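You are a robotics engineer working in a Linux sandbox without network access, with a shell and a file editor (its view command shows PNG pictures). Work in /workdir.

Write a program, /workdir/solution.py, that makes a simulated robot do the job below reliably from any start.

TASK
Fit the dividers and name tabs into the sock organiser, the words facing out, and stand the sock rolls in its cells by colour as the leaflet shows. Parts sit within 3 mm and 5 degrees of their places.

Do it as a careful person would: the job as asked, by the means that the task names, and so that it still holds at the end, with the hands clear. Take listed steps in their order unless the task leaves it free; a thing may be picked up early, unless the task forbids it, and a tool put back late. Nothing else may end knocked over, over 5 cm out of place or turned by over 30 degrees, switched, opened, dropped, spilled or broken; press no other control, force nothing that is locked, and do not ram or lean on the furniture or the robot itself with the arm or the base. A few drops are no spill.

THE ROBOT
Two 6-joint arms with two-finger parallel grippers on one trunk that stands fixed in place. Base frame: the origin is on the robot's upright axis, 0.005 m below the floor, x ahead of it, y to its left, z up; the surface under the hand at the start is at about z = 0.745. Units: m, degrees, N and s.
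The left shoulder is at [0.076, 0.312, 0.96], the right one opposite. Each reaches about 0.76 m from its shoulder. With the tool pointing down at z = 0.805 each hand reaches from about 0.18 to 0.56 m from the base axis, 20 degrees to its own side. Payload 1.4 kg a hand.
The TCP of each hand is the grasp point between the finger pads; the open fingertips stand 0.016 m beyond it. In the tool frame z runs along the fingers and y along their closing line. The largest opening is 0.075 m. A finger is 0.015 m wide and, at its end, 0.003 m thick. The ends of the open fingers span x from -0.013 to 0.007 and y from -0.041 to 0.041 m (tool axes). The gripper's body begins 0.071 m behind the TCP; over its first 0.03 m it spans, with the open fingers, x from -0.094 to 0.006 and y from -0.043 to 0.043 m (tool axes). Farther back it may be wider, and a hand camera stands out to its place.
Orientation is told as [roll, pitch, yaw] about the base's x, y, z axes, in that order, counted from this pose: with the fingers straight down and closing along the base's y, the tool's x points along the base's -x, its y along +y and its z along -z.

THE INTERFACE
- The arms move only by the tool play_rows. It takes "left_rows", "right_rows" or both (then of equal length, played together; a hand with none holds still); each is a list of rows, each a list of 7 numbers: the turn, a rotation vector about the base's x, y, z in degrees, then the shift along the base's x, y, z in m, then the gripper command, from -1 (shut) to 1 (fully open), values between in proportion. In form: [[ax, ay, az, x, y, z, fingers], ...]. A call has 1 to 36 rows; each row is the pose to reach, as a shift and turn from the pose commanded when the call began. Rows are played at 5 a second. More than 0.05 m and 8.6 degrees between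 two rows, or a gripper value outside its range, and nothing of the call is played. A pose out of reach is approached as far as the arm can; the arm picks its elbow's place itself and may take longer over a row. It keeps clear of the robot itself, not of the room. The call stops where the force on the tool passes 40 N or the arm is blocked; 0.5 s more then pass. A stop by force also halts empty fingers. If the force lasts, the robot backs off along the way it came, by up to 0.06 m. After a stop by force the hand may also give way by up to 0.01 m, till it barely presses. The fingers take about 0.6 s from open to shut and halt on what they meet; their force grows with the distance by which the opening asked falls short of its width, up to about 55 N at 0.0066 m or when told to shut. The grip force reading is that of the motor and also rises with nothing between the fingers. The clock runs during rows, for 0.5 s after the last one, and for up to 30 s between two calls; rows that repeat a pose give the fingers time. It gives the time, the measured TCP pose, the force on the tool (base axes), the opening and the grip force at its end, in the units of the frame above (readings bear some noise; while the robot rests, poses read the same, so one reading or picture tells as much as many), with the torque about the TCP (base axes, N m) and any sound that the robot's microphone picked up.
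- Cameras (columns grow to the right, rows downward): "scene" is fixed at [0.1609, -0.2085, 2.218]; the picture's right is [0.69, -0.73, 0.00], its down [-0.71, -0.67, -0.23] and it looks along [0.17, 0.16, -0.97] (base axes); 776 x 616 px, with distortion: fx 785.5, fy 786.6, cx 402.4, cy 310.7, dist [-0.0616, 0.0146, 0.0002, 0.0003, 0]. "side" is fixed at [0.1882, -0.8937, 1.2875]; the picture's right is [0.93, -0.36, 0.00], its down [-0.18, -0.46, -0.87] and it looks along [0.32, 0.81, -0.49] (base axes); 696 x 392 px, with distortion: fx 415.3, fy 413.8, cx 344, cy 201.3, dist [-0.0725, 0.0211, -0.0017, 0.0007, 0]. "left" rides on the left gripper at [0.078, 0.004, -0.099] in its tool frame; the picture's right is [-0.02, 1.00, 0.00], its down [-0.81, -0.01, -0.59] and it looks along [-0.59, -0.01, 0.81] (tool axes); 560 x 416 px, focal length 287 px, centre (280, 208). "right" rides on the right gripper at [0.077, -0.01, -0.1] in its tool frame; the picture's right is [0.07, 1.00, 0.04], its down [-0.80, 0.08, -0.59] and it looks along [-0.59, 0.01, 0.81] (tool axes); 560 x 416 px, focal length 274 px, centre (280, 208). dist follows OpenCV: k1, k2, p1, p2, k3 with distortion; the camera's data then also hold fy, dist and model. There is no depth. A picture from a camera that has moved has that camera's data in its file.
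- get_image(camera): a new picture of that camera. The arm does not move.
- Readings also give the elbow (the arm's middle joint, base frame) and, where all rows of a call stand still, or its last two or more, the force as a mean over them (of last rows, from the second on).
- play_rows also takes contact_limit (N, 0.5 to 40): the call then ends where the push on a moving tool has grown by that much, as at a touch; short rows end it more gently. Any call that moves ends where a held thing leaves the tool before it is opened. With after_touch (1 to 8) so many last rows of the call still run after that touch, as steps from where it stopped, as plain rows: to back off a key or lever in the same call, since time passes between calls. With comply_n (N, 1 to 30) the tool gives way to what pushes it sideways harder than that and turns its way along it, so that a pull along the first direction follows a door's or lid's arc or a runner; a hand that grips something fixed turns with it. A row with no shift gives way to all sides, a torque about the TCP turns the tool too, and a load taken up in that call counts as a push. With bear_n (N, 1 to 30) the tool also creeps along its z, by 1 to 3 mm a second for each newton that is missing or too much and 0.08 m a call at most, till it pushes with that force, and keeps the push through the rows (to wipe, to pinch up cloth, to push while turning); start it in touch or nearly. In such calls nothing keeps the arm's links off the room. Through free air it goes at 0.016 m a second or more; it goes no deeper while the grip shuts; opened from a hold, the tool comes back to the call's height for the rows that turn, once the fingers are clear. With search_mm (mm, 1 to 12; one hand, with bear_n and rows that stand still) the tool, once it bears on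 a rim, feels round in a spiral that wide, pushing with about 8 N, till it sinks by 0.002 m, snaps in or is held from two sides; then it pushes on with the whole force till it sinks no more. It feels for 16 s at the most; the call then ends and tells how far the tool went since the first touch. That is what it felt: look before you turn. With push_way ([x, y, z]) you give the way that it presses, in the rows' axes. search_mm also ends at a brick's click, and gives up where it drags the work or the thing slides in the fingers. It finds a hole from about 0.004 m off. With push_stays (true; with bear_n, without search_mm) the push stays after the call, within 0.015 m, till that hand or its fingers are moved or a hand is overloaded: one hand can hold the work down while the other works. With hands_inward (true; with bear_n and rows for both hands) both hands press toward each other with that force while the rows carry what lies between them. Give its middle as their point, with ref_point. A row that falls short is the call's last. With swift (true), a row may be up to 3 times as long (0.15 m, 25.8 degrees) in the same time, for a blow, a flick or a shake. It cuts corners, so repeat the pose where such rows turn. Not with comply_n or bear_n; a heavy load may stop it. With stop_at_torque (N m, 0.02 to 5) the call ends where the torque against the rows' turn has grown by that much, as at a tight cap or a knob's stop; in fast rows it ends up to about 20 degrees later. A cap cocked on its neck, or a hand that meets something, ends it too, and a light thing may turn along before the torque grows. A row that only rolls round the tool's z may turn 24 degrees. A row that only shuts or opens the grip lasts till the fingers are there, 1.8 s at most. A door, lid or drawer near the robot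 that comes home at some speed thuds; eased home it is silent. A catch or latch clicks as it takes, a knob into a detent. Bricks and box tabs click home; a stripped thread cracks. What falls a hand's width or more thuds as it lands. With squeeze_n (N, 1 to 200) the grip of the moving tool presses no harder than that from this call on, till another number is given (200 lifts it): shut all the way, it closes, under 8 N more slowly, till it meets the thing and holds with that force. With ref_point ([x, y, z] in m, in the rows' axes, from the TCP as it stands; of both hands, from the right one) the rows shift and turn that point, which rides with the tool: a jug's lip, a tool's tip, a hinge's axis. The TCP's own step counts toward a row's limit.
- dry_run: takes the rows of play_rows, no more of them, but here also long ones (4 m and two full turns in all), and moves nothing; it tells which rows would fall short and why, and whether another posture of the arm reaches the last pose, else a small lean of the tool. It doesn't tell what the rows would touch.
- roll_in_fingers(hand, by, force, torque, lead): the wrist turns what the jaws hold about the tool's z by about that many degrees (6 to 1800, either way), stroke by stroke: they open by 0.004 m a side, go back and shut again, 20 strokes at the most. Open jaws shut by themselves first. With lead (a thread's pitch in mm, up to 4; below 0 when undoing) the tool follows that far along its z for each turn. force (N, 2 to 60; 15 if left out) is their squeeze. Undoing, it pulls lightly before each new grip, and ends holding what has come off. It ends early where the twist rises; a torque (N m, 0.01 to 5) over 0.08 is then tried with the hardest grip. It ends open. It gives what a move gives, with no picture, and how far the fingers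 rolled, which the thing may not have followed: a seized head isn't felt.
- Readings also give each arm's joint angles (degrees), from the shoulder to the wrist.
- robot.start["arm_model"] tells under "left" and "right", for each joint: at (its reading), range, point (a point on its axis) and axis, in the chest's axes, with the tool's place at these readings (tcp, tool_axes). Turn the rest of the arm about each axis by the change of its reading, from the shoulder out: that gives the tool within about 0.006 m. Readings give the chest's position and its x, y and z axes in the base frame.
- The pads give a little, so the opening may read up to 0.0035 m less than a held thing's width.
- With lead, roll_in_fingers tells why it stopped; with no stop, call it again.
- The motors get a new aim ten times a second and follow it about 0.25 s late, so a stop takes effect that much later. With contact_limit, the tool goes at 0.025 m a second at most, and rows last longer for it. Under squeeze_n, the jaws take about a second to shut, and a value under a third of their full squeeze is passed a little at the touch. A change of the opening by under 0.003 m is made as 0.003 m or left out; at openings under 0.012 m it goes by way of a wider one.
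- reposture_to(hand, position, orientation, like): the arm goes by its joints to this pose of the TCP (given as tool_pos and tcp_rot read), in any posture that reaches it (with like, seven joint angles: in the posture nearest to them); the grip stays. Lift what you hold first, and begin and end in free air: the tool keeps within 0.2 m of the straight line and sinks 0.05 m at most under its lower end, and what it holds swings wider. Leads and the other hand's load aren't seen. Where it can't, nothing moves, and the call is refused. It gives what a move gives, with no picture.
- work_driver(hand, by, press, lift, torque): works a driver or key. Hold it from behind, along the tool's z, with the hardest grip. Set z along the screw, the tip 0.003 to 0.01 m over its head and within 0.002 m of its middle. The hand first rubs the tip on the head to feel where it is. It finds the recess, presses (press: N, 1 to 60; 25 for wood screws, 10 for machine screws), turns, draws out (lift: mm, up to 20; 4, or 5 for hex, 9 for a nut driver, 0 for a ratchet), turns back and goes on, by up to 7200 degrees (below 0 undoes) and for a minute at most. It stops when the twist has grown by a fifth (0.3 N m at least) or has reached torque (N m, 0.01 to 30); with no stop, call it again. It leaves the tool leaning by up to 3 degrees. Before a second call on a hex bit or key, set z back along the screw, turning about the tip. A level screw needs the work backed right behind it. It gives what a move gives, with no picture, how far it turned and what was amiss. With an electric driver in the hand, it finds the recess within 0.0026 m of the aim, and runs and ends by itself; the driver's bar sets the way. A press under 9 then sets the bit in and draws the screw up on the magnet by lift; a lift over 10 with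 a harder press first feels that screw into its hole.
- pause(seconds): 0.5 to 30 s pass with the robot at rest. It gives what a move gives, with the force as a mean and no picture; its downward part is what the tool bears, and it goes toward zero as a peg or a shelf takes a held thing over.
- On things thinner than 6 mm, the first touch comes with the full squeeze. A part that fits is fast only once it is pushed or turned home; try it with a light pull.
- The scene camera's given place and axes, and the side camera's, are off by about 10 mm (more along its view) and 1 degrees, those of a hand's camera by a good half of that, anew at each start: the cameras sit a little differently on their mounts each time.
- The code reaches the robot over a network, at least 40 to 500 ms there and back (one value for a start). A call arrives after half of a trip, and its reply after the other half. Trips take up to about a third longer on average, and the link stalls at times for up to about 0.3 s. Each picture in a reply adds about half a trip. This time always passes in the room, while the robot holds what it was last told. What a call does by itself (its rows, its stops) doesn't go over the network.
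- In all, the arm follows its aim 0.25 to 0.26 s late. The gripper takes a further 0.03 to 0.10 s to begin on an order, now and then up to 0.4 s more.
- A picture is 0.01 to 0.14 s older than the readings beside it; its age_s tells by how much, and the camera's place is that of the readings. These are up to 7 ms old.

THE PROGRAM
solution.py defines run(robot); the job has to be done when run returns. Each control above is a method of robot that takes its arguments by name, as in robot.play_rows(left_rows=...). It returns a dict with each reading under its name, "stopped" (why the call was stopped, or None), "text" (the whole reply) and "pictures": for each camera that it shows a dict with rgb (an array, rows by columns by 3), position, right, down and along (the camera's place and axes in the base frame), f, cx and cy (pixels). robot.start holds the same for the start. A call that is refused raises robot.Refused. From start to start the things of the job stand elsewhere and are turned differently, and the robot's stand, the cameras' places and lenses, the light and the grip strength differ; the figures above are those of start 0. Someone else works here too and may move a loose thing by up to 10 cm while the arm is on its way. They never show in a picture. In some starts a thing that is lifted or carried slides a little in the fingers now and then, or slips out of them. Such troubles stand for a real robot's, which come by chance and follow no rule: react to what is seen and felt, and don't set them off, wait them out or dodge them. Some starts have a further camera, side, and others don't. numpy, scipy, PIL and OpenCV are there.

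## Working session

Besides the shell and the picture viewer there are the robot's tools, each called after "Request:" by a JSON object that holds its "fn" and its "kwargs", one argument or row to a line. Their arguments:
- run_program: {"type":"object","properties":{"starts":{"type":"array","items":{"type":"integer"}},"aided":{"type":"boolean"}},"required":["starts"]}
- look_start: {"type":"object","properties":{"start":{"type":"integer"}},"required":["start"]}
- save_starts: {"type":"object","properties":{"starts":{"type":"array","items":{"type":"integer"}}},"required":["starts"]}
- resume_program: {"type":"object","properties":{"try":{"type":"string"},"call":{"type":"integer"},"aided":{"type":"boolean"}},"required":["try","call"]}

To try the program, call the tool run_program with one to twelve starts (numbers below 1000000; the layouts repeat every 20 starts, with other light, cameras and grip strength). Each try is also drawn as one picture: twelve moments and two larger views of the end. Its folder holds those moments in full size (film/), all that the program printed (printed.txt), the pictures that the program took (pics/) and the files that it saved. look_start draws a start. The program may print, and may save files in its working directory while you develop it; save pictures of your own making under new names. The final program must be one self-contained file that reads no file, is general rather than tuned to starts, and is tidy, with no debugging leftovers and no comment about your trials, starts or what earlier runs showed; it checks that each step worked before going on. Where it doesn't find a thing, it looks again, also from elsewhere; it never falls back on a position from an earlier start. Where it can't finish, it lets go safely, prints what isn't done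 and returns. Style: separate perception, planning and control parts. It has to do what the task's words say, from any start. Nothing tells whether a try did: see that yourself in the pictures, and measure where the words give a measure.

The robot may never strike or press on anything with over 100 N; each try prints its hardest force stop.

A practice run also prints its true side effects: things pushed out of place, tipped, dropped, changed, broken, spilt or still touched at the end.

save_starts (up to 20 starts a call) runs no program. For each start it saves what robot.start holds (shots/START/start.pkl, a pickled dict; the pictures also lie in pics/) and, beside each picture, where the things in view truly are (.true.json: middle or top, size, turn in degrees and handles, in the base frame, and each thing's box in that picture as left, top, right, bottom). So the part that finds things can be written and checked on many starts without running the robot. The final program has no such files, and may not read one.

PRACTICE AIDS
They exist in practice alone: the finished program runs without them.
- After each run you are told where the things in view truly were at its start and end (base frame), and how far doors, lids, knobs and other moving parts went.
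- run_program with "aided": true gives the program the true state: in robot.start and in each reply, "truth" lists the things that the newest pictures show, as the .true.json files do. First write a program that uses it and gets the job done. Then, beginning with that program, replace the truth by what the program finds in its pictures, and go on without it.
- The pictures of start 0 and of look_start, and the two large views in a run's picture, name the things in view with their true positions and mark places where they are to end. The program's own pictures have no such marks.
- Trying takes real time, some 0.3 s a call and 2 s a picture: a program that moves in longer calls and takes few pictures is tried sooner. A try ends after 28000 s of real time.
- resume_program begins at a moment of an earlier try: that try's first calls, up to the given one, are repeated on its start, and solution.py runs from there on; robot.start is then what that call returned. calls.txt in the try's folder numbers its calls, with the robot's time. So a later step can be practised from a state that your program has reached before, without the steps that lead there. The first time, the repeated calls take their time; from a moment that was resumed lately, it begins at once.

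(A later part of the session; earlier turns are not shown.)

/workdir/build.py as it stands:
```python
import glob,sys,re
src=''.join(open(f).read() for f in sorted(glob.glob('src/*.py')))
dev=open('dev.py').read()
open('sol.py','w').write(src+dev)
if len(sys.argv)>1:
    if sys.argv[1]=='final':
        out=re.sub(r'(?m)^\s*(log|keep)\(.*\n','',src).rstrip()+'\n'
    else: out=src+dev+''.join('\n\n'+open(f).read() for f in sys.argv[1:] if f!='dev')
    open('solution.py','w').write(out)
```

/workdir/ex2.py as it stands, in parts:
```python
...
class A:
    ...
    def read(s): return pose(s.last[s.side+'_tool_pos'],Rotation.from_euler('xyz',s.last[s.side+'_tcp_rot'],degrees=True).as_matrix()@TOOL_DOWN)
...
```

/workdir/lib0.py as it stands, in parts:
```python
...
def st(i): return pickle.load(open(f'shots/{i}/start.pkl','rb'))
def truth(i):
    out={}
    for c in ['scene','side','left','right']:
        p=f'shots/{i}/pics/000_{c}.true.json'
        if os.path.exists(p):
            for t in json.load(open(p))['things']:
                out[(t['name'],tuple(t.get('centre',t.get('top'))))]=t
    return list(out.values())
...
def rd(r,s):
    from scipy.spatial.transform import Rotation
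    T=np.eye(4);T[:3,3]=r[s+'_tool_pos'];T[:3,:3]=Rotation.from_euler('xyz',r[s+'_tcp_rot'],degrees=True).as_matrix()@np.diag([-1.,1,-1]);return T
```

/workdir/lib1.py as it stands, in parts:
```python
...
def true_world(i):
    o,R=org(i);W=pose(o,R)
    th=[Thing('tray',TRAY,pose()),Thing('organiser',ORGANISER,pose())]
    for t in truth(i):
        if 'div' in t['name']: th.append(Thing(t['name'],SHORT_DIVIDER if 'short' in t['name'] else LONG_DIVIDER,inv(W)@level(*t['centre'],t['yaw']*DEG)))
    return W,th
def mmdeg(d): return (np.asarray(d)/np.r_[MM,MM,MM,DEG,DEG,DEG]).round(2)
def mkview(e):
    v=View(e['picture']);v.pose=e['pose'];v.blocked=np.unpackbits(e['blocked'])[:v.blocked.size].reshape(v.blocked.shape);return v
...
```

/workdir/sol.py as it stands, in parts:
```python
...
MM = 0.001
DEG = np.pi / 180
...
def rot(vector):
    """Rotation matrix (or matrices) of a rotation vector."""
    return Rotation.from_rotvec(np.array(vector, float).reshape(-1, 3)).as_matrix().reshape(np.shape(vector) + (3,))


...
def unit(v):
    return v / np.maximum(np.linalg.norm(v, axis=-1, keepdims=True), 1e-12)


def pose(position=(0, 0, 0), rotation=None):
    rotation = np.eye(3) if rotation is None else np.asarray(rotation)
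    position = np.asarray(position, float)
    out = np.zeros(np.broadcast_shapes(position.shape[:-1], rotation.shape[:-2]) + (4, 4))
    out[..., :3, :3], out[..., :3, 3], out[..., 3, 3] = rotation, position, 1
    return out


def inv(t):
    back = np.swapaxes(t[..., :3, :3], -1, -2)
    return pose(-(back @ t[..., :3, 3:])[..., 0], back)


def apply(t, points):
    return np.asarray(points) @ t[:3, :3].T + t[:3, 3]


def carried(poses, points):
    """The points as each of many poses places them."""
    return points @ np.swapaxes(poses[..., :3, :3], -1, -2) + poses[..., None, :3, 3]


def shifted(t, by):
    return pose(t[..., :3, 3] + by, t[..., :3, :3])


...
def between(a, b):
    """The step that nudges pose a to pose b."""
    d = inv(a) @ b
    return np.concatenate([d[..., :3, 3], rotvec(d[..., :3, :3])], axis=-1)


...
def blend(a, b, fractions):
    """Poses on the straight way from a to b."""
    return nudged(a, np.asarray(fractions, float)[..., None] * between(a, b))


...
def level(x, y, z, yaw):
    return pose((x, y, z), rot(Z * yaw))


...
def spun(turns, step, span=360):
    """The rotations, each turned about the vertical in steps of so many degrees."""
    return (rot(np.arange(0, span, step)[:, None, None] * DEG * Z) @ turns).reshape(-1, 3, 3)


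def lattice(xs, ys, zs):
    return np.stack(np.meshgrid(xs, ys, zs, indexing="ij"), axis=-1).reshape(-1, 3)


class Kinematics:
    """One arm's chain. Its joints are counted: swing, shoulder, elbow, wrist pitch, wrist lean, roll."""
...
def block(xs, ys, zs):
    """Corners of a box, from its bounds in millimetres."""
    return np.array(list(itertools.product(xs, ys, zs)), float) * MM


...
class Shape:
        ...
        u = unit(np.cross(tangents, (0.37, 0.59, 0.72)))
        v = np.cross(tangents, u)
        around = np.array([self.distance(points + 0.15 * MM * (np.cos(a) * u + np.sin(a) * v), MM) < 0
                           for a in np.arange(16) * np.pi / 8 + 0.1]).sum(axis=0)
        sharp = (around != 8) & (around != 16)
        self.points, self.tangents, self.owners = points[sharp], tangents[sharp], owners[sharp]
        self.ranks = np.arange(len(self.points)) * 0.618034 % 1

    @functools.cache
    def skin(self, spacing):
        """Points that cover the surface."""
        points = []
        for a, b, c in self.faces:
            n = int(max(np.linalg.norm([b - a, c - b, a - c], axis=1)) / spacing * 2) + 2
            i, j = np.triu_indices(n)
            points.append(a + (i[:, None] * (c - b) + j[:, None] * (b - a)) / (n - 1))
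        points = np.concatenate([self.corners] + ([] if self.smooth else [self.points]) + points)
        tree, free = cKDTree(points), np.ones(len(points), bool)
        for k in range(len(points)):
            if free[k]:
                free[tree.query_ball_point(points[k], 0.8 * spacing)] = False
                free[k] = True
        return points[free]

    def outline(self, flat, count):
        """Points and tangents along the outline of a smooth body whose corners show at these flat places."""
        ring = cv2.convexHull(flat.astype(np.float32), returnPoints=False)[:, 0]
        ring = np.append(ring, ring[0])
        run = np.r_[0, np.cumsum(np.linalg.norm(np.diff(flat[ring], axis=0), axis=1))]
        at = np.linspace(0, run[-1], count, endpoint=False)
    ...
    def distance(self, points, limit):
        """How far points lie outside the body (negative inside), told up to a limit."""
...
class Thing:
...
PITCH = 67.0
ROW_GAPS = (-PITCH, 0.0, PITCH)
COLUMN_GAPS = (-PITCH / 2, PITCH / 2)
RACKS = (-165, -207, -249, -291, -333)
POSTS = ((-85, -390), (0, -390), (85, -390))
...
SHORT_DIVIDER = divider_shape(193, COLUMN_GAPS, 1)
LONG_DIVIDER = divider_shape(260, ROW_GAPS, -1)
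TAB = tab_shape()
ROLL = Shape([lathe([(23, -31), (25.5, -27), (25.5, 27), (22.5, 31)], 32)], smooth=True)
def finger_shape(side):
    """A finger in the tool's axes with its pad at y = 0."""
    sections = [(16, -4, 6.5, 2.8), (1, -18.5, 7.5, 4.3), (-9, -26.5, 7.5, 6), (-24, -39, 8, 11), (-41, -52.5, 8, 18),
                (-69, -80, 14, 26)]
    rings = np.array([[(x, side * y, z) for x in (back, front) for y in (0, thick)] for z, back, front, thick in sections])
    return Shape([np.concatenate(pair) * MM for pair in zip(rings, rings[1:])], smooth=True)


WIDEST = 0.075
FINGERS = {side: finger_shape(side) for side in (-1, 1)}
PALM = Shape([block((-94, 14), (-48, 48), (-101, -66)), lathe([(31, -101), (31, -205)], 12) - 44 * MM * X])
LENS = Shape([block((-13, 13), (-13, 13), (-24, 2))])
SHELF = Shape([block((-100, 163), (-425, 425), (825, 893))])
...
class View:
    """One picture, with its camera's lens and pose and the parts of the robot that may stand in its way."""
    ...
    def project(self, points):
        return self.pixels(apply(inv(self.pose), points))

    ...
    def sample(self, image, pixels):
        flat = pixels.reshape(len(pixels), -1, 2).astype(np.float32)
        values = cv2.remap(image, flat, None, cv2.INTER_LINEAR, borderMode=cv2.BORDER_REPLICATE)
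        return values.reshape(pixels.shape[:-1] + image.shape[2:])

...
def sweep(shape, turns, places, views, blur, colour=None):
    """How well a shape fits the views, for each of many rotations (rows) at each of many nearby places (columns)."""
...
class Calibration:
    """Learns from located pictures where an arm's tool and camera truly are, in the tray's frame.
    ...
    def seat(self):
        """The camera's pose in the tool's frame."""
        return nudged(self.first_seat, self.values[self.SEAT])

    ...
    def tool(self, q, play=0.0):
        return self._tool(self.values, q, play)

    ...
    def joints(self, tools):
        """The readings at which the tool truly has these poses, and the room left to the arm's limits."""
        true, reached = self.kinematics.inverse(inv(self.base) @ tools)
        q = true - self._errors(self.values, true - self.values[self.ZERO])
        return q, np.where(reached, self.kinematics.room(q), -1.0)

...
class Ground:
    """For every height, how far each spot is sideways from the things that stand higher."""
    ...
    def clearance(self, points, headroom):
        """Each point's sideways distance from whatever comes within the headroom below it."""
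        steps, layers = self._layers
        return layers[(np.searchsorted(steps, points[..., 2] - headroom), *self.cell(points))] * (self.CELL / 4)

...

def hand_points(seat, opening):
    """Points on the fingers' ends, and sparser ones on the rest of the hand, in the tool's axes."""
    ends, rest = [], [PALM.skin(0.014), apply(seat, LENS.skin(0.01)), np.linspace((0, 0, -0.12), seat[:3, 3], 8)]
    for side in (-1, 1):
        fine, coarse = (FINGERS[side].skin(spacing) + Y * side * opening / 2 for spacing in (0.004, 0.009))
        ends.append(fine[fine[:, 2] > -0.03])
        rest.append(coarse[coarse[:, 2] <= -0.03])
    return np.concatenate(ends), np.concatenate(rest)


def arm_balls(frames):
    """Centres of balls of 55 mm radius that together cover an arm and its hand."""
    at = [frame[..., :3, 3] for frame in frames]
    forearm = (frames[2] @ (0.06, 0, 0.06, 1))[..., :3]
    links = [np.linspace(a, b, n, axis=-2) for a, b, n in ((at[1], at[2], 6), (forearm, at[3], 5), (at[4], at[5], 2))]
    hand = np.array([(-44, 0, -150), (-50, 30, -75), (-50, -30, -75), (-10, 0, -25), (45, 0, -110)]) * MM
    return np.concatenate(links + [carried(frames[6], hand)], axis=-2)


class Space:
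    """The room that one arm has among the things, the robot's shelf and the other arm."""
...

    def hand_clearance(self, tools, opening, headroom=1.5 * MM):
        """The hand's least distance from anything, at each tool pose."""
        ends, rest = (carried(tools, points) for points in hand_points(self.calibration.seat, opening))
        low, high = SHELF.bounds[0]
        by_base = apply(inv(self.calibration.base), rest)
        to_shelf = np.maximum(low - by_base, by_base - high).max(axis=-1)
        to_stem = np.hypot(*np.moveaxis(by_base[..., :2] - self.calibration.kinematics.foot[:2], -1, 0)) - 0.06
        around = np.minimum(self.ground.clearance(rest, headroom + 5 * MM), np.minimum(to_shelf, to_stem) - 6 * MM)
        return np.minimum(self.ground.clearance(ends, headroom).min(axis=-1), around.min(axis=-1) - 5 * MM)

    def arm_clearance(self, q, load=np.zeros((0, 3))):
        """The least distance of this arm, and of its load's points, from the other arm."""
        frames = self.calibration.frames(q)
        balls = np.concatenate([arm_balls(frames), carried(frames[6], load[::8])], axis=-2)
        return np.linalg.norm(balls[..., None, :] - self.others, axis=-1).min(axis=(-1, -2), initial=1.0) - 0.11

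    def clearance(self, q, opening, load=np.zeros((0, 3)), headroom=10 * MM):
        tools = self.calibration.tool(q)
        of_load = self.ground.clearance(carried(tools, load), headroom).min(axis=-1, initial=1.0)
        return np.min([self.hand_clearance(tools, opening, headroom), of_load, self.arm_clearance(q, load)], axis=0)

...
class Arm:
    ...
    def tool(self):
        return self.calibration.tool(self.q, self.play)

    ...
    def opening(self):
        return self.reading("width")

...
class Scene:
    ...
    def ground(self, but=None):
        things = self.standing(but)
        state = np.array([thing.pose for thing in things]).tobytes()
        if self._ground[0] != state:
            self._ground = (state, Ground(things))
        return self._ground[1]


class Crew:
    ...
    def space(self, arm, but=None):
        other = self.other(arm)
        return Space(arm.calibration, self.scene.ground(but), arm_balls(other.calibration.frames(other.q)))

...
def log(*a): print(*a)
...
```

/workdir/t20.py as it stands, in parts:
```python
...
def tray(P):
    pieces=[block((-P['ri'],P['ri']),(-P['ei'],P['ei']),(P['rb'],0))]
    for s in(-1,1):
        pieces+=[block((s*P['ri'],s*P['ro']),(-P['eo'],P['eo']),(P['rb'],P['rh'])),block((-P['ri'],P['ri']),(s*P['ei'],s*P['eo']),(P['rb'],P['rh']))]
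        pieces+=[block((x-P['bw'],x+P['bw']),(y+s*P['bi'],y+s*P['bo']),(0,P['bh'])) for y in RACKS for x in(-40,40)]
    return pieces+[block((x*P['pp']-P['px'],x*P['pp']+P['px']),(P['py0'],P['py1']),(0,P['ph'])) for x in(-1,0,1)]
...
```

```bash
cd /workdir
python3 - <<'EOF'
import re
s=open('src/h_space.py').read()
old=s[s.index('def hand_points'):s.index('def arm_balls')]
new='''@functools.cache
def finger_points():
    """Points on both shut fingers, close together near their ends, and the way that each goes as they open."""
    fine, coarse = FINGERS[1].skin(0.004), FINGERS[1].skin(0.009)
    one = np.concatenate([fine[fine[:, 2] > -0.02], coarse[coarse[:, 2] <= -0.02]])
    return np.concatenate([one, one * (1, -1, 1)]), np.repeat([Y / 2, -Y / 2], len(one), axis=0)


def body_points(seat):
    """Points on the palm and the camera, in the tool's axes."""
    return np.concatenate([PALM.skin(0.018), apply(seat, LENS.skin(0.01)), np.linspace((0, 0, -0.12), seat[:3, 3], 8)])


'''
s=s.replace(old,new)
old=s[s.index('    def hand_clearance'):s.index('    def arm_clearance')]
new='''    def finger_clearance(self, tools, opening, headroom=1.5 * MM):
        shut, outward = finger_points()
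        return self.ground.clearance(carried(tools, shut + np.multiply.outer(opening, outward)), headroom).min(axis=-1)

    def body_clearance(self, tools, headroom=1.5 * MM):
        """The palm's and the camera's least distance from anything, less an allowance for their rough shapes."""
        points = carried(tools, body_points(self.calibration.seat))
        low, high = SHELF.bounds[0]
        by_base = apply(inv(self.calibration.base), points)
        to_shelf = np.maximum(low - by_base, by_base - high).max(axis=-1)
        to_stem = np.hypot(*np.moveaxis(by_base[..., :2] - self.calibration.kinematics.foot[:2], -1, 0)) - 0.06
        around = np.minimum(self.ground.clearance(points, headroom + 5 * MM), np.minimum(to_shelf, to_stem) - 6 * MM)
        return around.min(axis=-1) - 4 * MM

'''
s=s.replace(old,new)
s=s.replace("return np.min([self.hand_clearance(tools, opening, headroom), of_load, self.arm_clearance(q, load)], axis=0)","""return np.min([self.finger_clearance(tools, opening, headroom), self.body_clearance(tools, headroom), of_load,
                       self.arm_clearance(q, load)], axis=0)""")
open('src/h_space.py','w').write(s)
EOF
cat > src/i_plan.py <<'EOF'
# =============================================================================
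# Planning: grips, and moves that bring a part to its place
# =============================================================================

def pinches(shape, closing, angles, spots):
    """Grips that close along one axis of a part with the pads on some spots: tool poses, widths and weaknesses."""
    forward = -Z if closing[2] == 0 else Y
    turns = np.c_[np.cross(closing, forward), closing, forward] @ rot(np.multiply.outer(angles, Y) * DEG)
    grips = (pose(spots[:, None] * MM, turns) @ pose(-6 * MM * Z)).reshape(-1, 4, 4)
    width, skin, holds = np.ptp(shape.corners @ closing), shape.skin(0.002), []
    for side in (-1, 1):
        flat = carried(inv(grips), skin[skin @ closing * side > width / 2 - 0.3 * MM])[..., ::2] / MM
        touched = np.all((flat > (-8, -12)) & (flat < (5.5, 14.5)), axis=-1, keepdims=True)
        count = touched.sum(axis=1, keepdims=True) + 1e-9
        scatter = ((flat - (flat * touched).sum(axis=1, keepdims=True) / count) ** 2 * touched / count).sum(axis=(1, 2))
        holds.append(np.sqrt(scatter) + 1e-3)
    hold = np.min(holds, axis=0)
    weakness = (4 / hold) ** 2 + (np.linalg.norm(grips[:, :3, 3], axis=1) / 0.06) ** 2
    return grips[hold > 2.4], np.full(len(grips), width)[hold > 2.4], weakness[hold > 2.4]


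class Handling:
    """How one kind of part may be held and set down.

    twins: the turns that leave it looking the same; rests: the rotations in which it lies still on a flat top;
    lift: how far it has to rise to be free; releases: from where, seen from its place, it may be let go, and at what cost.
    """

    def __init__(self, families, twins, rests, lift, releases, squeeze):
        self.grips, self.widths, self.weakness = map(np.concatenate, zip(*families))
        self.twins, self.rests, self.lift, self.releases, self.squeeze = pose(rotation=twins), rests, lift, releases, squeeze


@functools.cache
def handling(shape):
    def falls(*heights):
        return [(pose(height * MM * Z), (height / 7) ** 2) for height in heights]

    upright = np.eye(3)[None]
    if shape is ROLL:
        angles = np.r_[-90:-69:10, -65:-29:5, -20:41:10]
        return Handling([pinches(ROLL, Y, angles, lattice([0], [0], [25, 22, 18, 8]))], spun(rot([0 * X, np.pi * X]), 10),
                        np.concatenate([upright, spun(rot(X * np.pi / 2), 45, 180)]), 0.072, falls(0, 3), 20)
    if shape is TAB:
        angles = np.arange(0, 360, 10)
        families = [pinches(TAB, s * X, angles, lattice([0], [-9, -6, -3, 0, 3, 6], [3, 7, 11, 15])) for s in (-1, 1)]
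        families += [pinches(TAB, s * Y, angles[::2], lattice([-9, 0, 9], [0], [5, 9])) for s in (-1, 1)]
        return Handling(families, upright, spun(rot([X * np.pi / 2, -X * np.pi / 2]), 45), 0.045, falls(0, 3, 6, 9), 25)
    along = np.arange(-80, 81, 10)
    families = [pinches(shape, Y, np.arange(-60, 41, 10), lattice(along, [0], [8, 14]))]
    leaning = [(pose(0.028 * Z, rot(X * lean * DEG)), 3 + abs(lean) / 2) for lean in (-7, -4, 4, 7)]
    return Handling(families, spun(upright, 180), upright[:0], 0.052, falls(0) + leaning, 200)


@dataclass
class Stance:
    """Where a tool takes or leaves a part, how wide its fingers are there, and the free pose above."""
    cost: float
    tool: np.ndarray
    opening: float
    hover: np.ndarray


@dataclass
class Move:
    arm: object
    grip: np.ndarray
    width: float
    take: Stance
    leave: Stance
    place: np.ndarray


def stances(space, ways, grips, widths, place, releases=((pose(), 0.0),)):
    """The best stance for each grip of a part at a place, as one stance of arrays; impossible ones cost infinitely."""
    offsets, fees = map(np.array, zip(*releases))
    tools = (place @ offsets)[:, None, None] @ ways.twins[:, None] @ grips
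    closing = tools[..., :3, 1]
    hovers = shifted(tools, unit(Z - closing[..., 2:] * closing) * (ways.lift - offsets[:, 2, 3])[:, None, None, None])
    costs = np.broadcast_to(fees[:, None, None], tools.shape[:3]) + 0.5 * (1 + tools[..., 2, 2]) + 3 * closing[..., 2] ** 2
    openings = np.broadcast_to(widths, costs.shape).copy()
    fit = (tools[..., 2, 2] < -0.3) & (abs(closing[..., 2]) < 0.72)
    if fit.any():
        q, room = space.calibration.joints(np.array([tools[fit], hovers[fit]]))
        room = np.where(np.abs(q[0] - q[1]).max(axis=1) < 40 * DEG, room.min(axis=0), -1)
        costs[fit] += (4 * DEG / room) ** 2
        fit[fit] = room > Space.LEAST_ROOM
    body = space.body_clearance(tools[fit])
    costs[fit] += (3 * MM / np.maximum(body, MM)) ** 2 / 2
    fit[fit] = body > MM
    choices = np.minimum(openings[fit] + 2 * MM * np.array([[10], [7], [4.5], [3]]), WIDEST)
    lane = np.array([tools[fit], blend(tools[fit], hovers[fit], 0.3)]) if fit.any() else tools[fit][None]
    slack = np.array([np.minimum(space.finger_clearance(lane, wide).min(axis=0), (wide - openings[fit]) / 2) for wide in choices])
    openings[fit] = choices[slack.argmax(axis=0), np.arange(slack.shape[1])]
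    costs[fit] += (3 * MM / np.maximum(slack.max(axis=0), MM)) ** 2
    fit[fit] = slack.max(axis=0) > MM
    costs = np.where(fit, costs, np.inf).reshape(-1, len(grips))
    best = costs.argmin(axis=0), np.arange(len(grips))
    return Stance(*(values.reshape(costs.shape + values.shape[3:])[best] for values in (costs, tools, openings, hovers)))


def one_of(many, index):
    return Stance(many.cost[index], many.tool[index], many.opening[index], many.hover[index])


class Planner:
    """Finds the next move that brings a part toward its place, by way of resting places if one grip won't do."""

    PER_MOVE = 3.0

    def __init__(self, part, spaces):
        self.part, self.spaces, self.ways = part, spaces, handling(part.shape)
        self.ground = next(iter(spaces.values())).ground
        self.weakness = np.array([self.ways.weakness + self._fouls(space) for space in spaces.values()])
        self.takes = self._stances(part.pose)

    def _fouls(self, space):
        points = carried(self.ways.grips, body_points(space.calibration.seat))
        gaps = self.part.shape.distance(points.reshape(-1, 3), 0.02).reshape(points.shape[:2])
        return np.where(gaps.min(axis=1) > 0.01, 0, np.inf)

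    def _stances(self, place, *releases):
        return [stances(space, self.ways, self.ways.grips, self.ways.widths, place, *releases) for space in self.spaces.values()]

    @staticmethod
    def _costs(of_arms):
        return np.array([many.cost for many in of_arms])

    def can_take(self):
        return np.isfinite(self._costs(self.takes) + self.weakness).any()

    def resting_places(self, count=6):
        """Poses in which the part could lie on well spread, roomy spots of the tray."""
        spots = lattice(np.arange(-0.13, 0.131, 0.005), np.arange(-0.39, 0.391, 0.005), [0.0])
        room = self.ground.clearance(spots, -MM) - np.linalg.norm(self.part.shape.corners[:, :2], axis=1).max()
        apart, places = np.full(len(spots), 0.2), []
        for _ in range(count):
            best = np.argmax(np.minimum(room, 0.028) * apart * (1 - abs(spots[:, 1]) - spots[:, 0]))
            apart = np.minimum(apart, np.linalg.norm(spots - spots[best], axis=1))
            for turn in self.ways.rests:
                place = pose(spots[best] - (self.part.shape.corners @ turn[2]).min() * Z, turn)
                if self.ground.clearance(apply(place, self.part.shape.skin(0.006)), -MM).min() > 6 * MM:
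                    places.append(place)
        return places

    def _best_move(self, places, leaves, onward):
        totals = (self._costs(self.takes) + self.weakness + np.array([self._costs(many) for many in leaves])
                  + np.reshape(onward, (-1, 1, 1)))
        place, arm, grip = np.unravel_index(totals.argmin(), totals.shape)
        return totals.min(), Move(list(self.spaces)[arm], self.ways.grips[grip], self.ways.widths[grip],
                                  one_of(self.takes[arm], grip), one_of(leaves[place][arm], grip), places[place])

    def move_to(self, goal, spare_places):
        places, leaves = [goal], [self._stances(goal, self.ways.releases)]
        cost, move = self._best_move(places, leaves, [0])
        floor = sum((self._costs(ends) + self.weakness).min() for ends in (self.takes, leaves[0]))
        if cost > floor + self.PER_MOVE:
            for place in spare_places + self.resting_places():
                places.append(place)
                leaves.append(self._stances(place))
            costs = np.array([self._costs(many) for many in leaves])
            onward = np.r_[0, np.full(len(places) - 1, np.inf)]
            for _ in range(2):
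                in_hand = (costs + onward[:, None, None]).min(axis=0) + self.weakness + self.PER_MOVE
                onward = np.minimum(onward, (costs + in_hand).min(axis=(1, 2)))
            cost, move = self._best_move(places, leaves, onward)
        log("plan", self.part, round(cost, 2), "floor", round(floor, 2))
        return move if np.isfinite(cost) else None


EOF
cat > src/j_goal.py <<'EOF'
@dataclass(eq=False)
class Slot:
    """One place that the leaflet shows, in the organiser's frame."""
    name: str
    shape: Shape
    colour: str
    pose: np.ndarray


def leaflet():
    """The leaflet's steps in their order; the slots of one step may be filled in any order."""
    columns = (("left", PITCH), ("middle", 0.0), ("right", -PITCH))
    steps = [[Slot(f"{name} short divider", SHORT_DIVIDER, "", level(x * MM, 0, 0.03, np.pi / 2))
              for name, x in zip(("far", "middle", "near"), ROW_GAPS[::-1])],
             [Slot(f"{name} long divider", LONG_DIVIDER, "", level(0, y * MM, 0.03, 0))
              for name, y in zip(("left", "right"), COLUMN_GAPS[::-1])],
             [Slot(f"{colour} name tab", TAB, colour, level(-0.1355, y * MM, 0.0437, -np.pi / 2))
              for colour, (_, y) in zip(("yellow", "orange", "green"), columns)]]
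    for (name, y), far, near in zip(columns, ("blue", "red", "teal"), ("yellow", "white", "pink")):
        steps.append([Slot(f"{colour} sock roll in row {row + 1} of the {name} column", ROLL, colour,
                           level((1.5 - row) * PITCH * MM, y * MM, 0.039, 0)) for row, colour in enumerate((far, far, near, near))])
    return steps


EOF
python3 build.py && cat > t25.py <<'EOF'
from lib1 import *
# roll positions + colours for all layouts
H=dict(red=(358,.66),pink=(333,.33),yellow=(45,.7),white=(30,.1),teal=(180,.5),blue=(224,.45))
out={}
for e in pickle.load(open('v/scenes.pkl','rb')):
    v=mkview(e);P=[];S=[]
    for x in np.arange(-.2,.38,.12):
        for y in np.arange(0.06,.66,.12):
            p=lattice(x+np.arange(0,.12,.002),y+np.arange(0,.12,.002),[.031]);P.append(p);S.append(sweep(ROLL,np.eye(3)[None],p,[v],.002)[0])
    P=np.concatenate(P);S=np.concatenate(S);F=[];W,_=true_world(e['i'])
    for t in truth(e['i']):
        if 'roll' in t['name']:
            p=apply(inv(W),t['centre']);F.append((t['name'].split()[0],p));S[np.linalg.norm(P-p,axis=1)<.045]=0
    while len(F)<12 and S.max()>.5:
        p=P[S.argmax()].copy();S[np.linalg.norm(P-p,axis=1)<.045]=0
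        h,s,_=cv2.cvtColor(np.median(v.sample(v.rgb,v.project(p+lattice(*[np.arange(-14,15,2)*MM]*2,[.03]))),axis=0).astype(np.float32)[None,None]/255,cv2.COLOR_RGB2HSV)[0,0]
        if abs(p[0])>.165 or p[1]>.43: p[2]-=.006
        F.append((min(H,key=lambda c:abs(s*np.exp(1j*h*DEG)-H[c][1]*np.exp(1j*H[c][0]*DEG))),p))
    out[e['i']]=F
pickle.dump(out,open('v/rolls.pkl','wb'));print({i:len(f) for i,f in out.items()})
EOF
python3 t25.py; cat >> lib1.py <<'EOF'
def ideal(i):
    s=st(i);W,th=true_world(i);cal={}
    for side in('left','right'):
        c=Calibration(Kinematics(s,side),inv(W),inv(rd(s,side))@View(s['pictures'][side]).told);cal[side]=c
    return W,th,cal
def tilt(T): return round(float(np.arccos(-T[2,2])/DEG))
EOF
cat > t26.py <<'EOF'
from lib1 import *
import sol,sys
sol.log=lambda *a:None
R=pickle.load(open('v/rolls.pkl','rb'));TP=pickle.load(open('v/tabposes.pkl','rb'));rng=np.random.default_rng(0)
for i in map(int,sys.argv[1:]):
    W,th,cal=ideal(i);th+=[Thing('roll',ROLL,pose(p),c) for c,p in R[i]];t0=time.time()
    for t in truth(i):
        if 'tab' in t['name']:
            c=t['name'].split()[0];p=apply(inv(W),t['centre'])
            th.append(Thing('tab',TAB,TP.get((i,c),pose(p,rot(Z*t['yaw']*DEG)@rot(-X*np.pi/2))),c))
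    done=[];slots=sum(leaflet(),[]);line=''
    for k,s in enumerate(slots):
        m=None
        C=[t for t in th if t.shape is s.shape and t.colour==s.colour and t not in done]
        if not C: continue
        for part in C:
            txt=''
            for _ in range(3):
                G=Ground([t for t in th if t is not part]);P=Planner(part,{a:Space(cal[a],G) for a in cal})
                m=P.move_to(s.pose,[o.pose for o in slots[k+1:] if o.shape is s.shape][-2:])
                if m is None: break
                txt+=f'{m.arm[0]}{tilt(m.take.tool)}/{tilt(m.leave.tool)}:{m.take.cost+m.leave.cost:.1f}'+('' if m.place is s.pose else '>');part.pose=m.place
                if m.place is s.pose: break
            if m: break
        line+=' '+(txt if m else f'FAIL({s.name},{P.can_take()},{part.pose[:3,3].round(2)})')+(' |' if k in(2,4,7) else '');part.pose=s.pose;done.append(part)
    print(i,W[:2,3],round(time.time()-t0),line,flush=True)
EOF
export OMP_NUM_THREADS=1 OPENBLAS_NUM_THREADS=1; (python3 t26.py 5 2 > v/o1.txt 2>&1 &  python3 t26.py 11 1 > v/o2.txt 2>&1; wait); cat v/o1.txt v/o2.txt
```

```text
{0: 12, 1: 12, 2: 12, 3: 11, 4: 12, 5: 12, 6: 12, 7: 12, 8: 12, 9: 11, 10: 12, 11: 12, 12: 11, 13: 12, 14: 11, 15: 12, 16: 12, 17: 12, 18: 12, 19: 11}
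/workdir/lib1.py:35: RuntimeWarning: invalid value encountered in arccos
  def tilt(T): return round(float(np.arccos(-T[2,2])/DEG))
Traceback (most recent call last):
  File "/workdir/t26.py", line 22, in <module>
    txt+=f'{m.arm[0]}{tilt(m.take.tool)}/{tilt(m.leave.tool)}:{m.take.cost+m.leave.cost:.1f}'+('' if m.place is s.pose else '>');part.pose=m.place
                                          ~~~~^^^^^^^^^^^^^^
  File "/workdir/lib1.py", line 35, in tilt
    def tilt(T): return round(float(np.arccos(-T[2,2])/DEG))
                        ~~~~~^^^^^^^^^^^^^^^^^^^^^^^^^^^^^^^
ValueError: cannot convert float NaN to integer
/workdir/lib1.py:35: RuntimeWarning: invalid value encountered in arccos
  def tilt(T): return round(float(np.arccos(-T[2,2])/DEG))
Traceback (most recent call last):
  File "/workdir/t26.py", line 22, in <module>
    txt+=f'{m.arm[0]}{tilt(m.take.tool)}/{tilt(m.leave.tool)}:{m.take.cost+m.leave.cost:.1f}'+('' if m.place is s.pose else '>');part.pose=m.place
                                          ~~~~^^^^^^^^^^^^^^
  File "/workdir/lib1.py", line 35, in tilt
    def tilt(T): return round(float(np.arccos(-T[2,2])/DEG))
                        ~~~~~^^^^^^^^^^^^^^^^^^^^^^^^^^^^^^^
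ValueError: cannot convert float NaN to integer
```

```bash
cd /workdir && sed -i 's/np.arccos(-T\[2,2\])/np.arccos(np.clip(-T[2,2],-1,1))/' lib1.py; cat > par.sh <<'EOF'
#!/bin/bash
# usage: par.sh script "args1" "args2"
export OMP_NUM_THREADS=1 OPENBLAS_NUM_THREADS=1
python3 $1 $2 > v/o1.txt 2>&1 &
python3 $1 $3 > v/o2.txt 2>&1; wait; cat v/o1.txt v/o2.txt
EOF
chmod +x par.sh; ./par.sh t26.py "5 2" "11 1"
```

```text
5 [ 0.51 -0.01] 24  r50/50:0.7 r30/30:0.4 r20/20:0.3 | r30/30:0.4 r30/30:0.4 | r30/30:1.3>r30/60:1.3 r20/70:3.0 r20/20:0.3>r30/60:1.3 | l40/40:1.0 l40/40:0.8 l0/0:0.5 l0/0:0.5 l45/45:1.2 l30/30:0.8 l30/30:0.7 l60/60:1.4 l65/65:1.6 l40/40:0.9 l50/50:1.3 l0/0:0.7
2 [0.44 0.07] 32  l30/30:0.4 r30/30:0.4 r20/20:0.3 | r30/30:0.6 r20/20:0.4 | FAIL(yellow name tab,True,[-0.04 -0.4   0.01]) FAIL(orange name tab,True,[ 0.06 -0.44  0.01]) FAIL(green name tab,True,[-0.14 -0.39  0.01]) | l30/30:0.7 l0/0:0.5 l0/0:0.4 l0/0:0.5 l30/30:0.7 l0/0:0.4 l0/0:0.4 l40/40:0.9 l35/35:0.8 l40/40:0.7 l40/40:0.7 l0/0:0.5
11 [0.52 0.02] 22  l50/50:1.1 r40/40:0.5 r20/20:0.4 | r30/30:0.4 r20/20:0.3 | r30/60:1.3 r30/30:0.5>r30/60:1.3 r30/60:1.3 | l35/35:0.9 l20/20:0.7 l0/0:0.5 l0/0:0.4 l45/45:1.0 l30/30:0.8 l30/30:0.7 l45/45:1.2 l0/0:0.2>r45/45:0.9 l35/35:0.9 l30/30:0.7 l0/0:0.8
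1 [ 0.36 -0.07] 30  r0/0:0.6 r0/0:0.2 r0/0:0.2 | r0/0:0.3 r0/0:0.2 | FAIL(yellow name tab,True,[ 0.   -0.39  0.02]) FAIL(orange name tab,True,[ 0.09 -0.39  0.02]) FAIL(green name tab,True,[-0.06 -0.39  0.01]) | l30/30:0.7 l0/0:0.4 l0/0:0.4 l0/0:0.4 l30/30:0.7 l30/30:0.7 l0/0:0.4 l30/30:1.0 r30/30:0.8 l35/35:0.8 l30/30:0.7 l30/30:1.0
```

```bash
cd /workdir && cat > t27.py <<'EOF'
from lib1 import *
import sol,sys
w=handling(TAB);G=w.grips;print(len(G))
A=w.widths>.02;al=np.where(A,np.arctan2(G[:,1,2],-G[:,2,2]),np.arctan2(G[:,0,2],-G[:,2,2]))/DEG;sg=np.where(A,G[:,0,1],G[:,1,1]).round()
def show(c):
    for f in(True,False):
        for s in(-1,1):
            o=[f'{a}:{c[m].min():.1f}' for a in range(-180,181,10) if (m:=(A==f)&(sg==s)&(abs(al-a)<1)&np.isfinite(c)).any()]
            if o: print('   ','A' if f else 'B',s,' '.join(o))
show(w.weakness)
for i in (2,1):
    W,th,cal=ideal(i);slots=sum(leaflet(),[]);th=th[:2]+[Thing('d',s.shape,s.pose) for s in slots[:5]];g=Ground(th)
    for a in cal:
        print(i,a,'goal');show(stances(Space(cal[a],g),w,G,w.widths,slots[6].pose,w.releases).cost+w.weakness)
print('flat');show(np.min([stances(Space(cal[a],g),w,G,w.widths,pose((.1,-.25,.0073),r)).cost for r in w.rests],axis=0)+w.weakness)
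EOF
python3 t27.py
```

```text
1937
    A -1 -180:0.2 -170:0.2 -160:0.2 -150:0.3 -140:0.3 -130:0.3 -120:0.3 -110:0.3 -100:0.3 -90:0.3 -80:0.3 -70:0.3 -60:0.3 -50:0.3 -40:0.3 -30:0.3 -20:0.3 -10:0.3 0:0.3 10:0.3 20:0.3 30:0.3 40:0.3 50:0.3 60:0.3 70:0.3 80:0.3 90:0.3 100:0.3 110:0.3 120:0.3 130:0.2 140:0.2 150:0.2 160:0.2 170:0.2
    A 1 -170:0.2 -160:0.3 -150:0.3 -140:0.3 -130:0.3 -120:0.3 -110:0.3 -100:0.3 -90:0.3 -80:0.3 -70:0.3 -60:0.3 -50:0.3 -40:0.3 -30:0.3 -20:0.3 -10:0.3 0:0.3 10:0.3 20:0.3 30:0.3 40:0.3 50:0.3 60:0.3 70:0.3 80:0.3 90:0.3 100:0.3 110:0.3 120:0.3 130:0.2 140:0.2 150:0.2 160:0.2 170:0.2 180:0.2
    B -1 -160:0.3 -140:0.3 -120:0.2 -100:0.2 -80:0.2 -60:0.3 -40:0.3 -20:0.4 0:0.4 20:0.4 40:0.3 60:0.3 80:0.2 100:0.2 120:0.2 140:0.2 160:0.3 180:0.3
    B 1 -180:0.3 -160:0.3 -140:0.3 -120:0.2 -100:0.2 -80:0.2 -60:0.3 -40:0.3 -20:0.4 0:0.4 20:0.4 40:0.3 60:0.3 80:0.2 100:0.2 120:0.2 140:0.2 160:0.3
2 left goal
    A -1 -30:2.9 -20:1.8 -10:1.8 0:1.8 10:3.1
    B -1 20:1.4 40:2.5
    B 1 -20:0.5 0:0.5 20:0.5 40:0.5 60:0.7
2 right goal
    A -1 -10:1.9 0:1.8 10:2.5
    A 1 0:2.7 10:2.1 20:2.5
    B -1 -60:0.7 -40:0.5 -20:0.5 0:0.6
1 left goal
    A -1 -30:3.6 -20:1.8 -10:1.8
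    B 1 40:0.9 60:0.7
1 right goal
    A -1 -40:1.9 -30:1.9 -20:1.8 -10:1.9
    B -1 -20:3.2 0:0.8 20:0.7
flat
    A -1 -130:2.2 -120:0.7 -110:0.8 -100:0.8 -90:0.8 -80:0.8 -70:0.9 60:0.8 70:0.8 80:0.8 90:0.7 100:0.8 110:0.8 120:0.9 130:0.9 140:1.5
    A 1 -110:0.8 -100:0.8 -90:0.8 -80:0.9 -70:0.9 -60:0.9 40:1.5 50:1.2 60:1.1 70:0.9 80:0.8 90:0.8 100:0.8 110:0.8 120:0.7 130:2.1
```

```bash
cd /workdir && python3 - <<'EOF'
s=open('src/d_models.py').read()
s=s.replace("block((-94, 14), (-48, 48), (-101, -66))","block((-94, 10), (-46, 46), (-101, -71))").replace("(-69, -80, 14, 26)","(-71, -80, 10, 26)")
open('src/d_models.py','w').write(s)
s=open('src/i_plan.py').read()
s=s.replace('''        angles = np.arange(0, 360, 10)
        families = [pinches(TAB, s * X, angles, lattice([0], [-9, -6, -3, 0, 3, 6], [3, 7, 11, 15])) for s in (-1, 1)]
        families += [pinches(TAB, s * Y, angles[::2], lattice([-9, 0, 9], [0], [5, 9])) for s in (-1, 1)]
        return Handling(families, upright, spun(rot([X * np.pi / 2, -X * np.pi / 2]), 45), 0.045, falls(0, 3, 6, 9), 25)
''','''        angles = np.r_[-180:-60:15, -60:60:5, 60:180:15]
        families = [pinches(TAB, s * X, angles, lattice([0], [-8, -4, 0, 4, 8], [3, 7, 11])) for s in (-1, 1)]
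        families += [pinches(TAB, s * Y, np.arange(0, 360, 10), lattice([-9, 0, 9], [0], [6])) for s in (-1, 1)]
        leaning = [(pose(height * MM * Z, rot(-X * lean * DEG)), (height / 7) ** 2 + lean / 10) for height, lean in ((6, 5), (9, 10))]
        return Handling(families, upright, spun(rot([X * np.pi / 2, -X * np.pi / 2]), 45), 0.045, falls(0, 3, 6, 9) + leaning, 25)
''')
open('src/i_plan.py','w').write(s)
s=open('src/j_goal.py').read()
s+='''def perches():
    """Poses in which a tab hangs on one of the tray's posts or stands astride a block of its racks."""
    posts = [level(x * MM, y * MM, 0.0174, s * np.pi / 2) for x, y in POSTS for s in (-1, 1)]
    return posts + [level(x * MM, (y + 7.7) * MM, 0.014, s * np.pi) for x in (-40, 40) for y in RACKS for s in (0, 1)]


'''
open('src/j_goal.py','w').write(s)
EOF
python3 build.py; cat > t28.py <<'EOF'
from lib1 import *
import sol,sys
sol.log=lambda *a:None
R=pickle.load(open('v/rolls.pkl','rb'));rng=np.random.default_rng(0);slots=sum(leaflet(),[]);w=handling(TAB)
for i in map(int,sys.argv[1:]):
    W,th,cal=ideal(i);th=th[:2]+[Thing('d',s.shape,s.pose) for s in slots[:5]]+[Thing('roll',ROLL,pose(p),c) for c,p in R[i]];t0=time.time();G=Ground(th);line=''
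    for s,sg in zip(slots[5:8],(-1,1,-1)):
        part=Thing('tab',TAB,pose((rng.uniform(-.12,.12),-.465,.0013),rot(Z*rng.uniform(0,7))@rot(sg*X*np.pi/2)));txt='\n   '+('up ' if sg<0 else 'dn ')
        for _ in range(5):
            P=Planner(part,{a:Space(cal[a],G) for a in cal});m=P.move_to(s.pose,perches())
            if m is None: txt+=f'FAIL {P.can_take()}';break
            k=np.flatnonzero((w.grips==m.grip).all((1,2)))[0];rel=mmdeg(between(m.place,m.leave.tool@inv(m.grip)))
            txt+=f"{m.arm[0]}{'A' if m.width>.02 else 'B'} {tilt(m.take.tool)}/{tilt(m.leave.tool)} {m.take.cost:.1f}+{w.weakness[k]:.1f}+{m.leave.cost:.1f} d{rel[2]:.0f},{-rel[3]:.0f} @{(m.place[:3,3]/MM).round().astype(int).tolist()}; ";part.pose=m.place
            if m.place is s.pose: break
        line+=txt
    print(i,W[:2,3],round(time.time()-t0),line,flush=True)
EOF
./par.sh t28.py "5 2 3" "7 1 0"
```

```text
5 [ 0.51 -0.01] 16 
   up rA 45/45 0.3+0.9+2.7 d9,-0 @[-136, 67, 44]; 
   dn rA 40/50 0.4+0.7+0.3 d0,-0 @[0, -390, 17]; rB 10/10 0.1+0.4+0.1 d0,-0 @[-136, 0, 44]; 
   up rA 15/65 0.2+1.2+3.1 d9,10 @[-136, -67, 44]; 
2 [0.44 0.07] 39 
   up rA 0/0 0.5+0.7+0.1 d0,-0 @[-110, -325, 7]; rA 40/50 0.3+0.7+0.3 d0,-0 @[0, -390, 17]; rB 20/20 0.1+0.4+0.2 d0,-0 @[-136, 67, 44]; 
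   dn rA 40/50 0.9+0.7+0.3 d0,-0 @[0, -390, 17]; rB 10/10 0.1+0.4+0.1 d0,-0 @[-136, 0, 44]; 
   up rA 0/0 0.1+0.7+0.1 d0,-0 @[-110, -325, 7]; rA 40/50 0.3+0.7+0.3 d0,-0 @[0, -390, 17]; rB 0/0 0.1+0.4+0.1 d0,-0 @[-136, -67, 44]; 
3 [0.49 0.08] 29 
   up rA 15/65 0.6+1.2+3.1 d9,10 @[-136, 67, 44]; 
   dn rA 15/15 0.3+0.7+0.1 d0,0 @[-110, -325, 7]; rA 40/50 0.3+0.7+0.3 d0,-0 @[0, -390, 17]; rB 10/10 0.1+0.4+0.2 d0,-0 @[-136, 0, 44]; 
   up rA 30/30 0.2+0.7+0.2 d0,0 @[-110, -325, 7]; rA 30/50 0.2+1.1+3.0 d9,10 @[-136, -67, 44]; 
7 [0.45 0.02] 33 
   up rA 50/40 0.4+1.1+0.2 d-0,-0 @[-40, -325, 14]; rA 0/0 0.1+0.6+1.8 d9,-0 @[-136, 67, 44]; 
   dn rA 40/50 0.4+0.7+0.3 d0,-0 @[0, -390, 17]; rB 0/0 0.1+0.4+0.1 d0,-0 @[-136, 0, 44]; 
   up rA 15/15 0.2+0.7+0.1 d0,-0 @[-110, -325, 7]; rA 40/50 0.3+0.7+0.3 d0,-0 @[0, -390, 17]; rB 0/0 0.1+0.4+0.1 d0,-0 @[-136, -67, 44]; 
1 [ 0.36 -0.07] 42 
   up rA 0/0 0.5+0.7+0.1 d0,-0 @[100, -155, 7]; rA 50/40 0.3+0.7+0.3 d0,-0 @[-85, -390, 17]; rB 0/0 0.2+0.4+0.1 d0,-0 @[-136, 67, 44]; 
   dn rA 15/15 0.1+0.7+0.1 d0,0 @[100, -325, 7]; rA 45/45 0.3+0.7+0.5 d-0,-0 @[85, -390, 17]; rB 10/10 0.1+0.4+0.2 d0,-0 @[-136, 0, 44]; 
   up rA 0/0 0.1+0.8+0.1 d0,-0 @[100, -155, 7]; rA 50/40 0.3+0.7+0.3 d0,-0 @[-85, -390, 17]; rB 30/30 0.2+0.4+1.3 d3,-0 @[-136, -67, 44]; 
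0 [ 0.49 -0.01] 25 
   up rA 40/40 0.2+0.9+3.2 d9,10 @[-136, 67, 44]; 
   dn rA 15/15 0.2+0.7+0.1 d0,0 @[-110, -325, 7]; rA 40/50 0.3+0.7+0.3 d0,-0 @[0, -390, 17]; rB 0/0 0.1+0.4+0.1 d0,-0 @[-136, 0, 44]; 
   up rA 15/15 0.2+0.7+0.1 d0,-0 @[-110, -325, 7]; rA 30/50 0.2+1.1+3.0 d9,10 @[-136, -67, 44]; 
```

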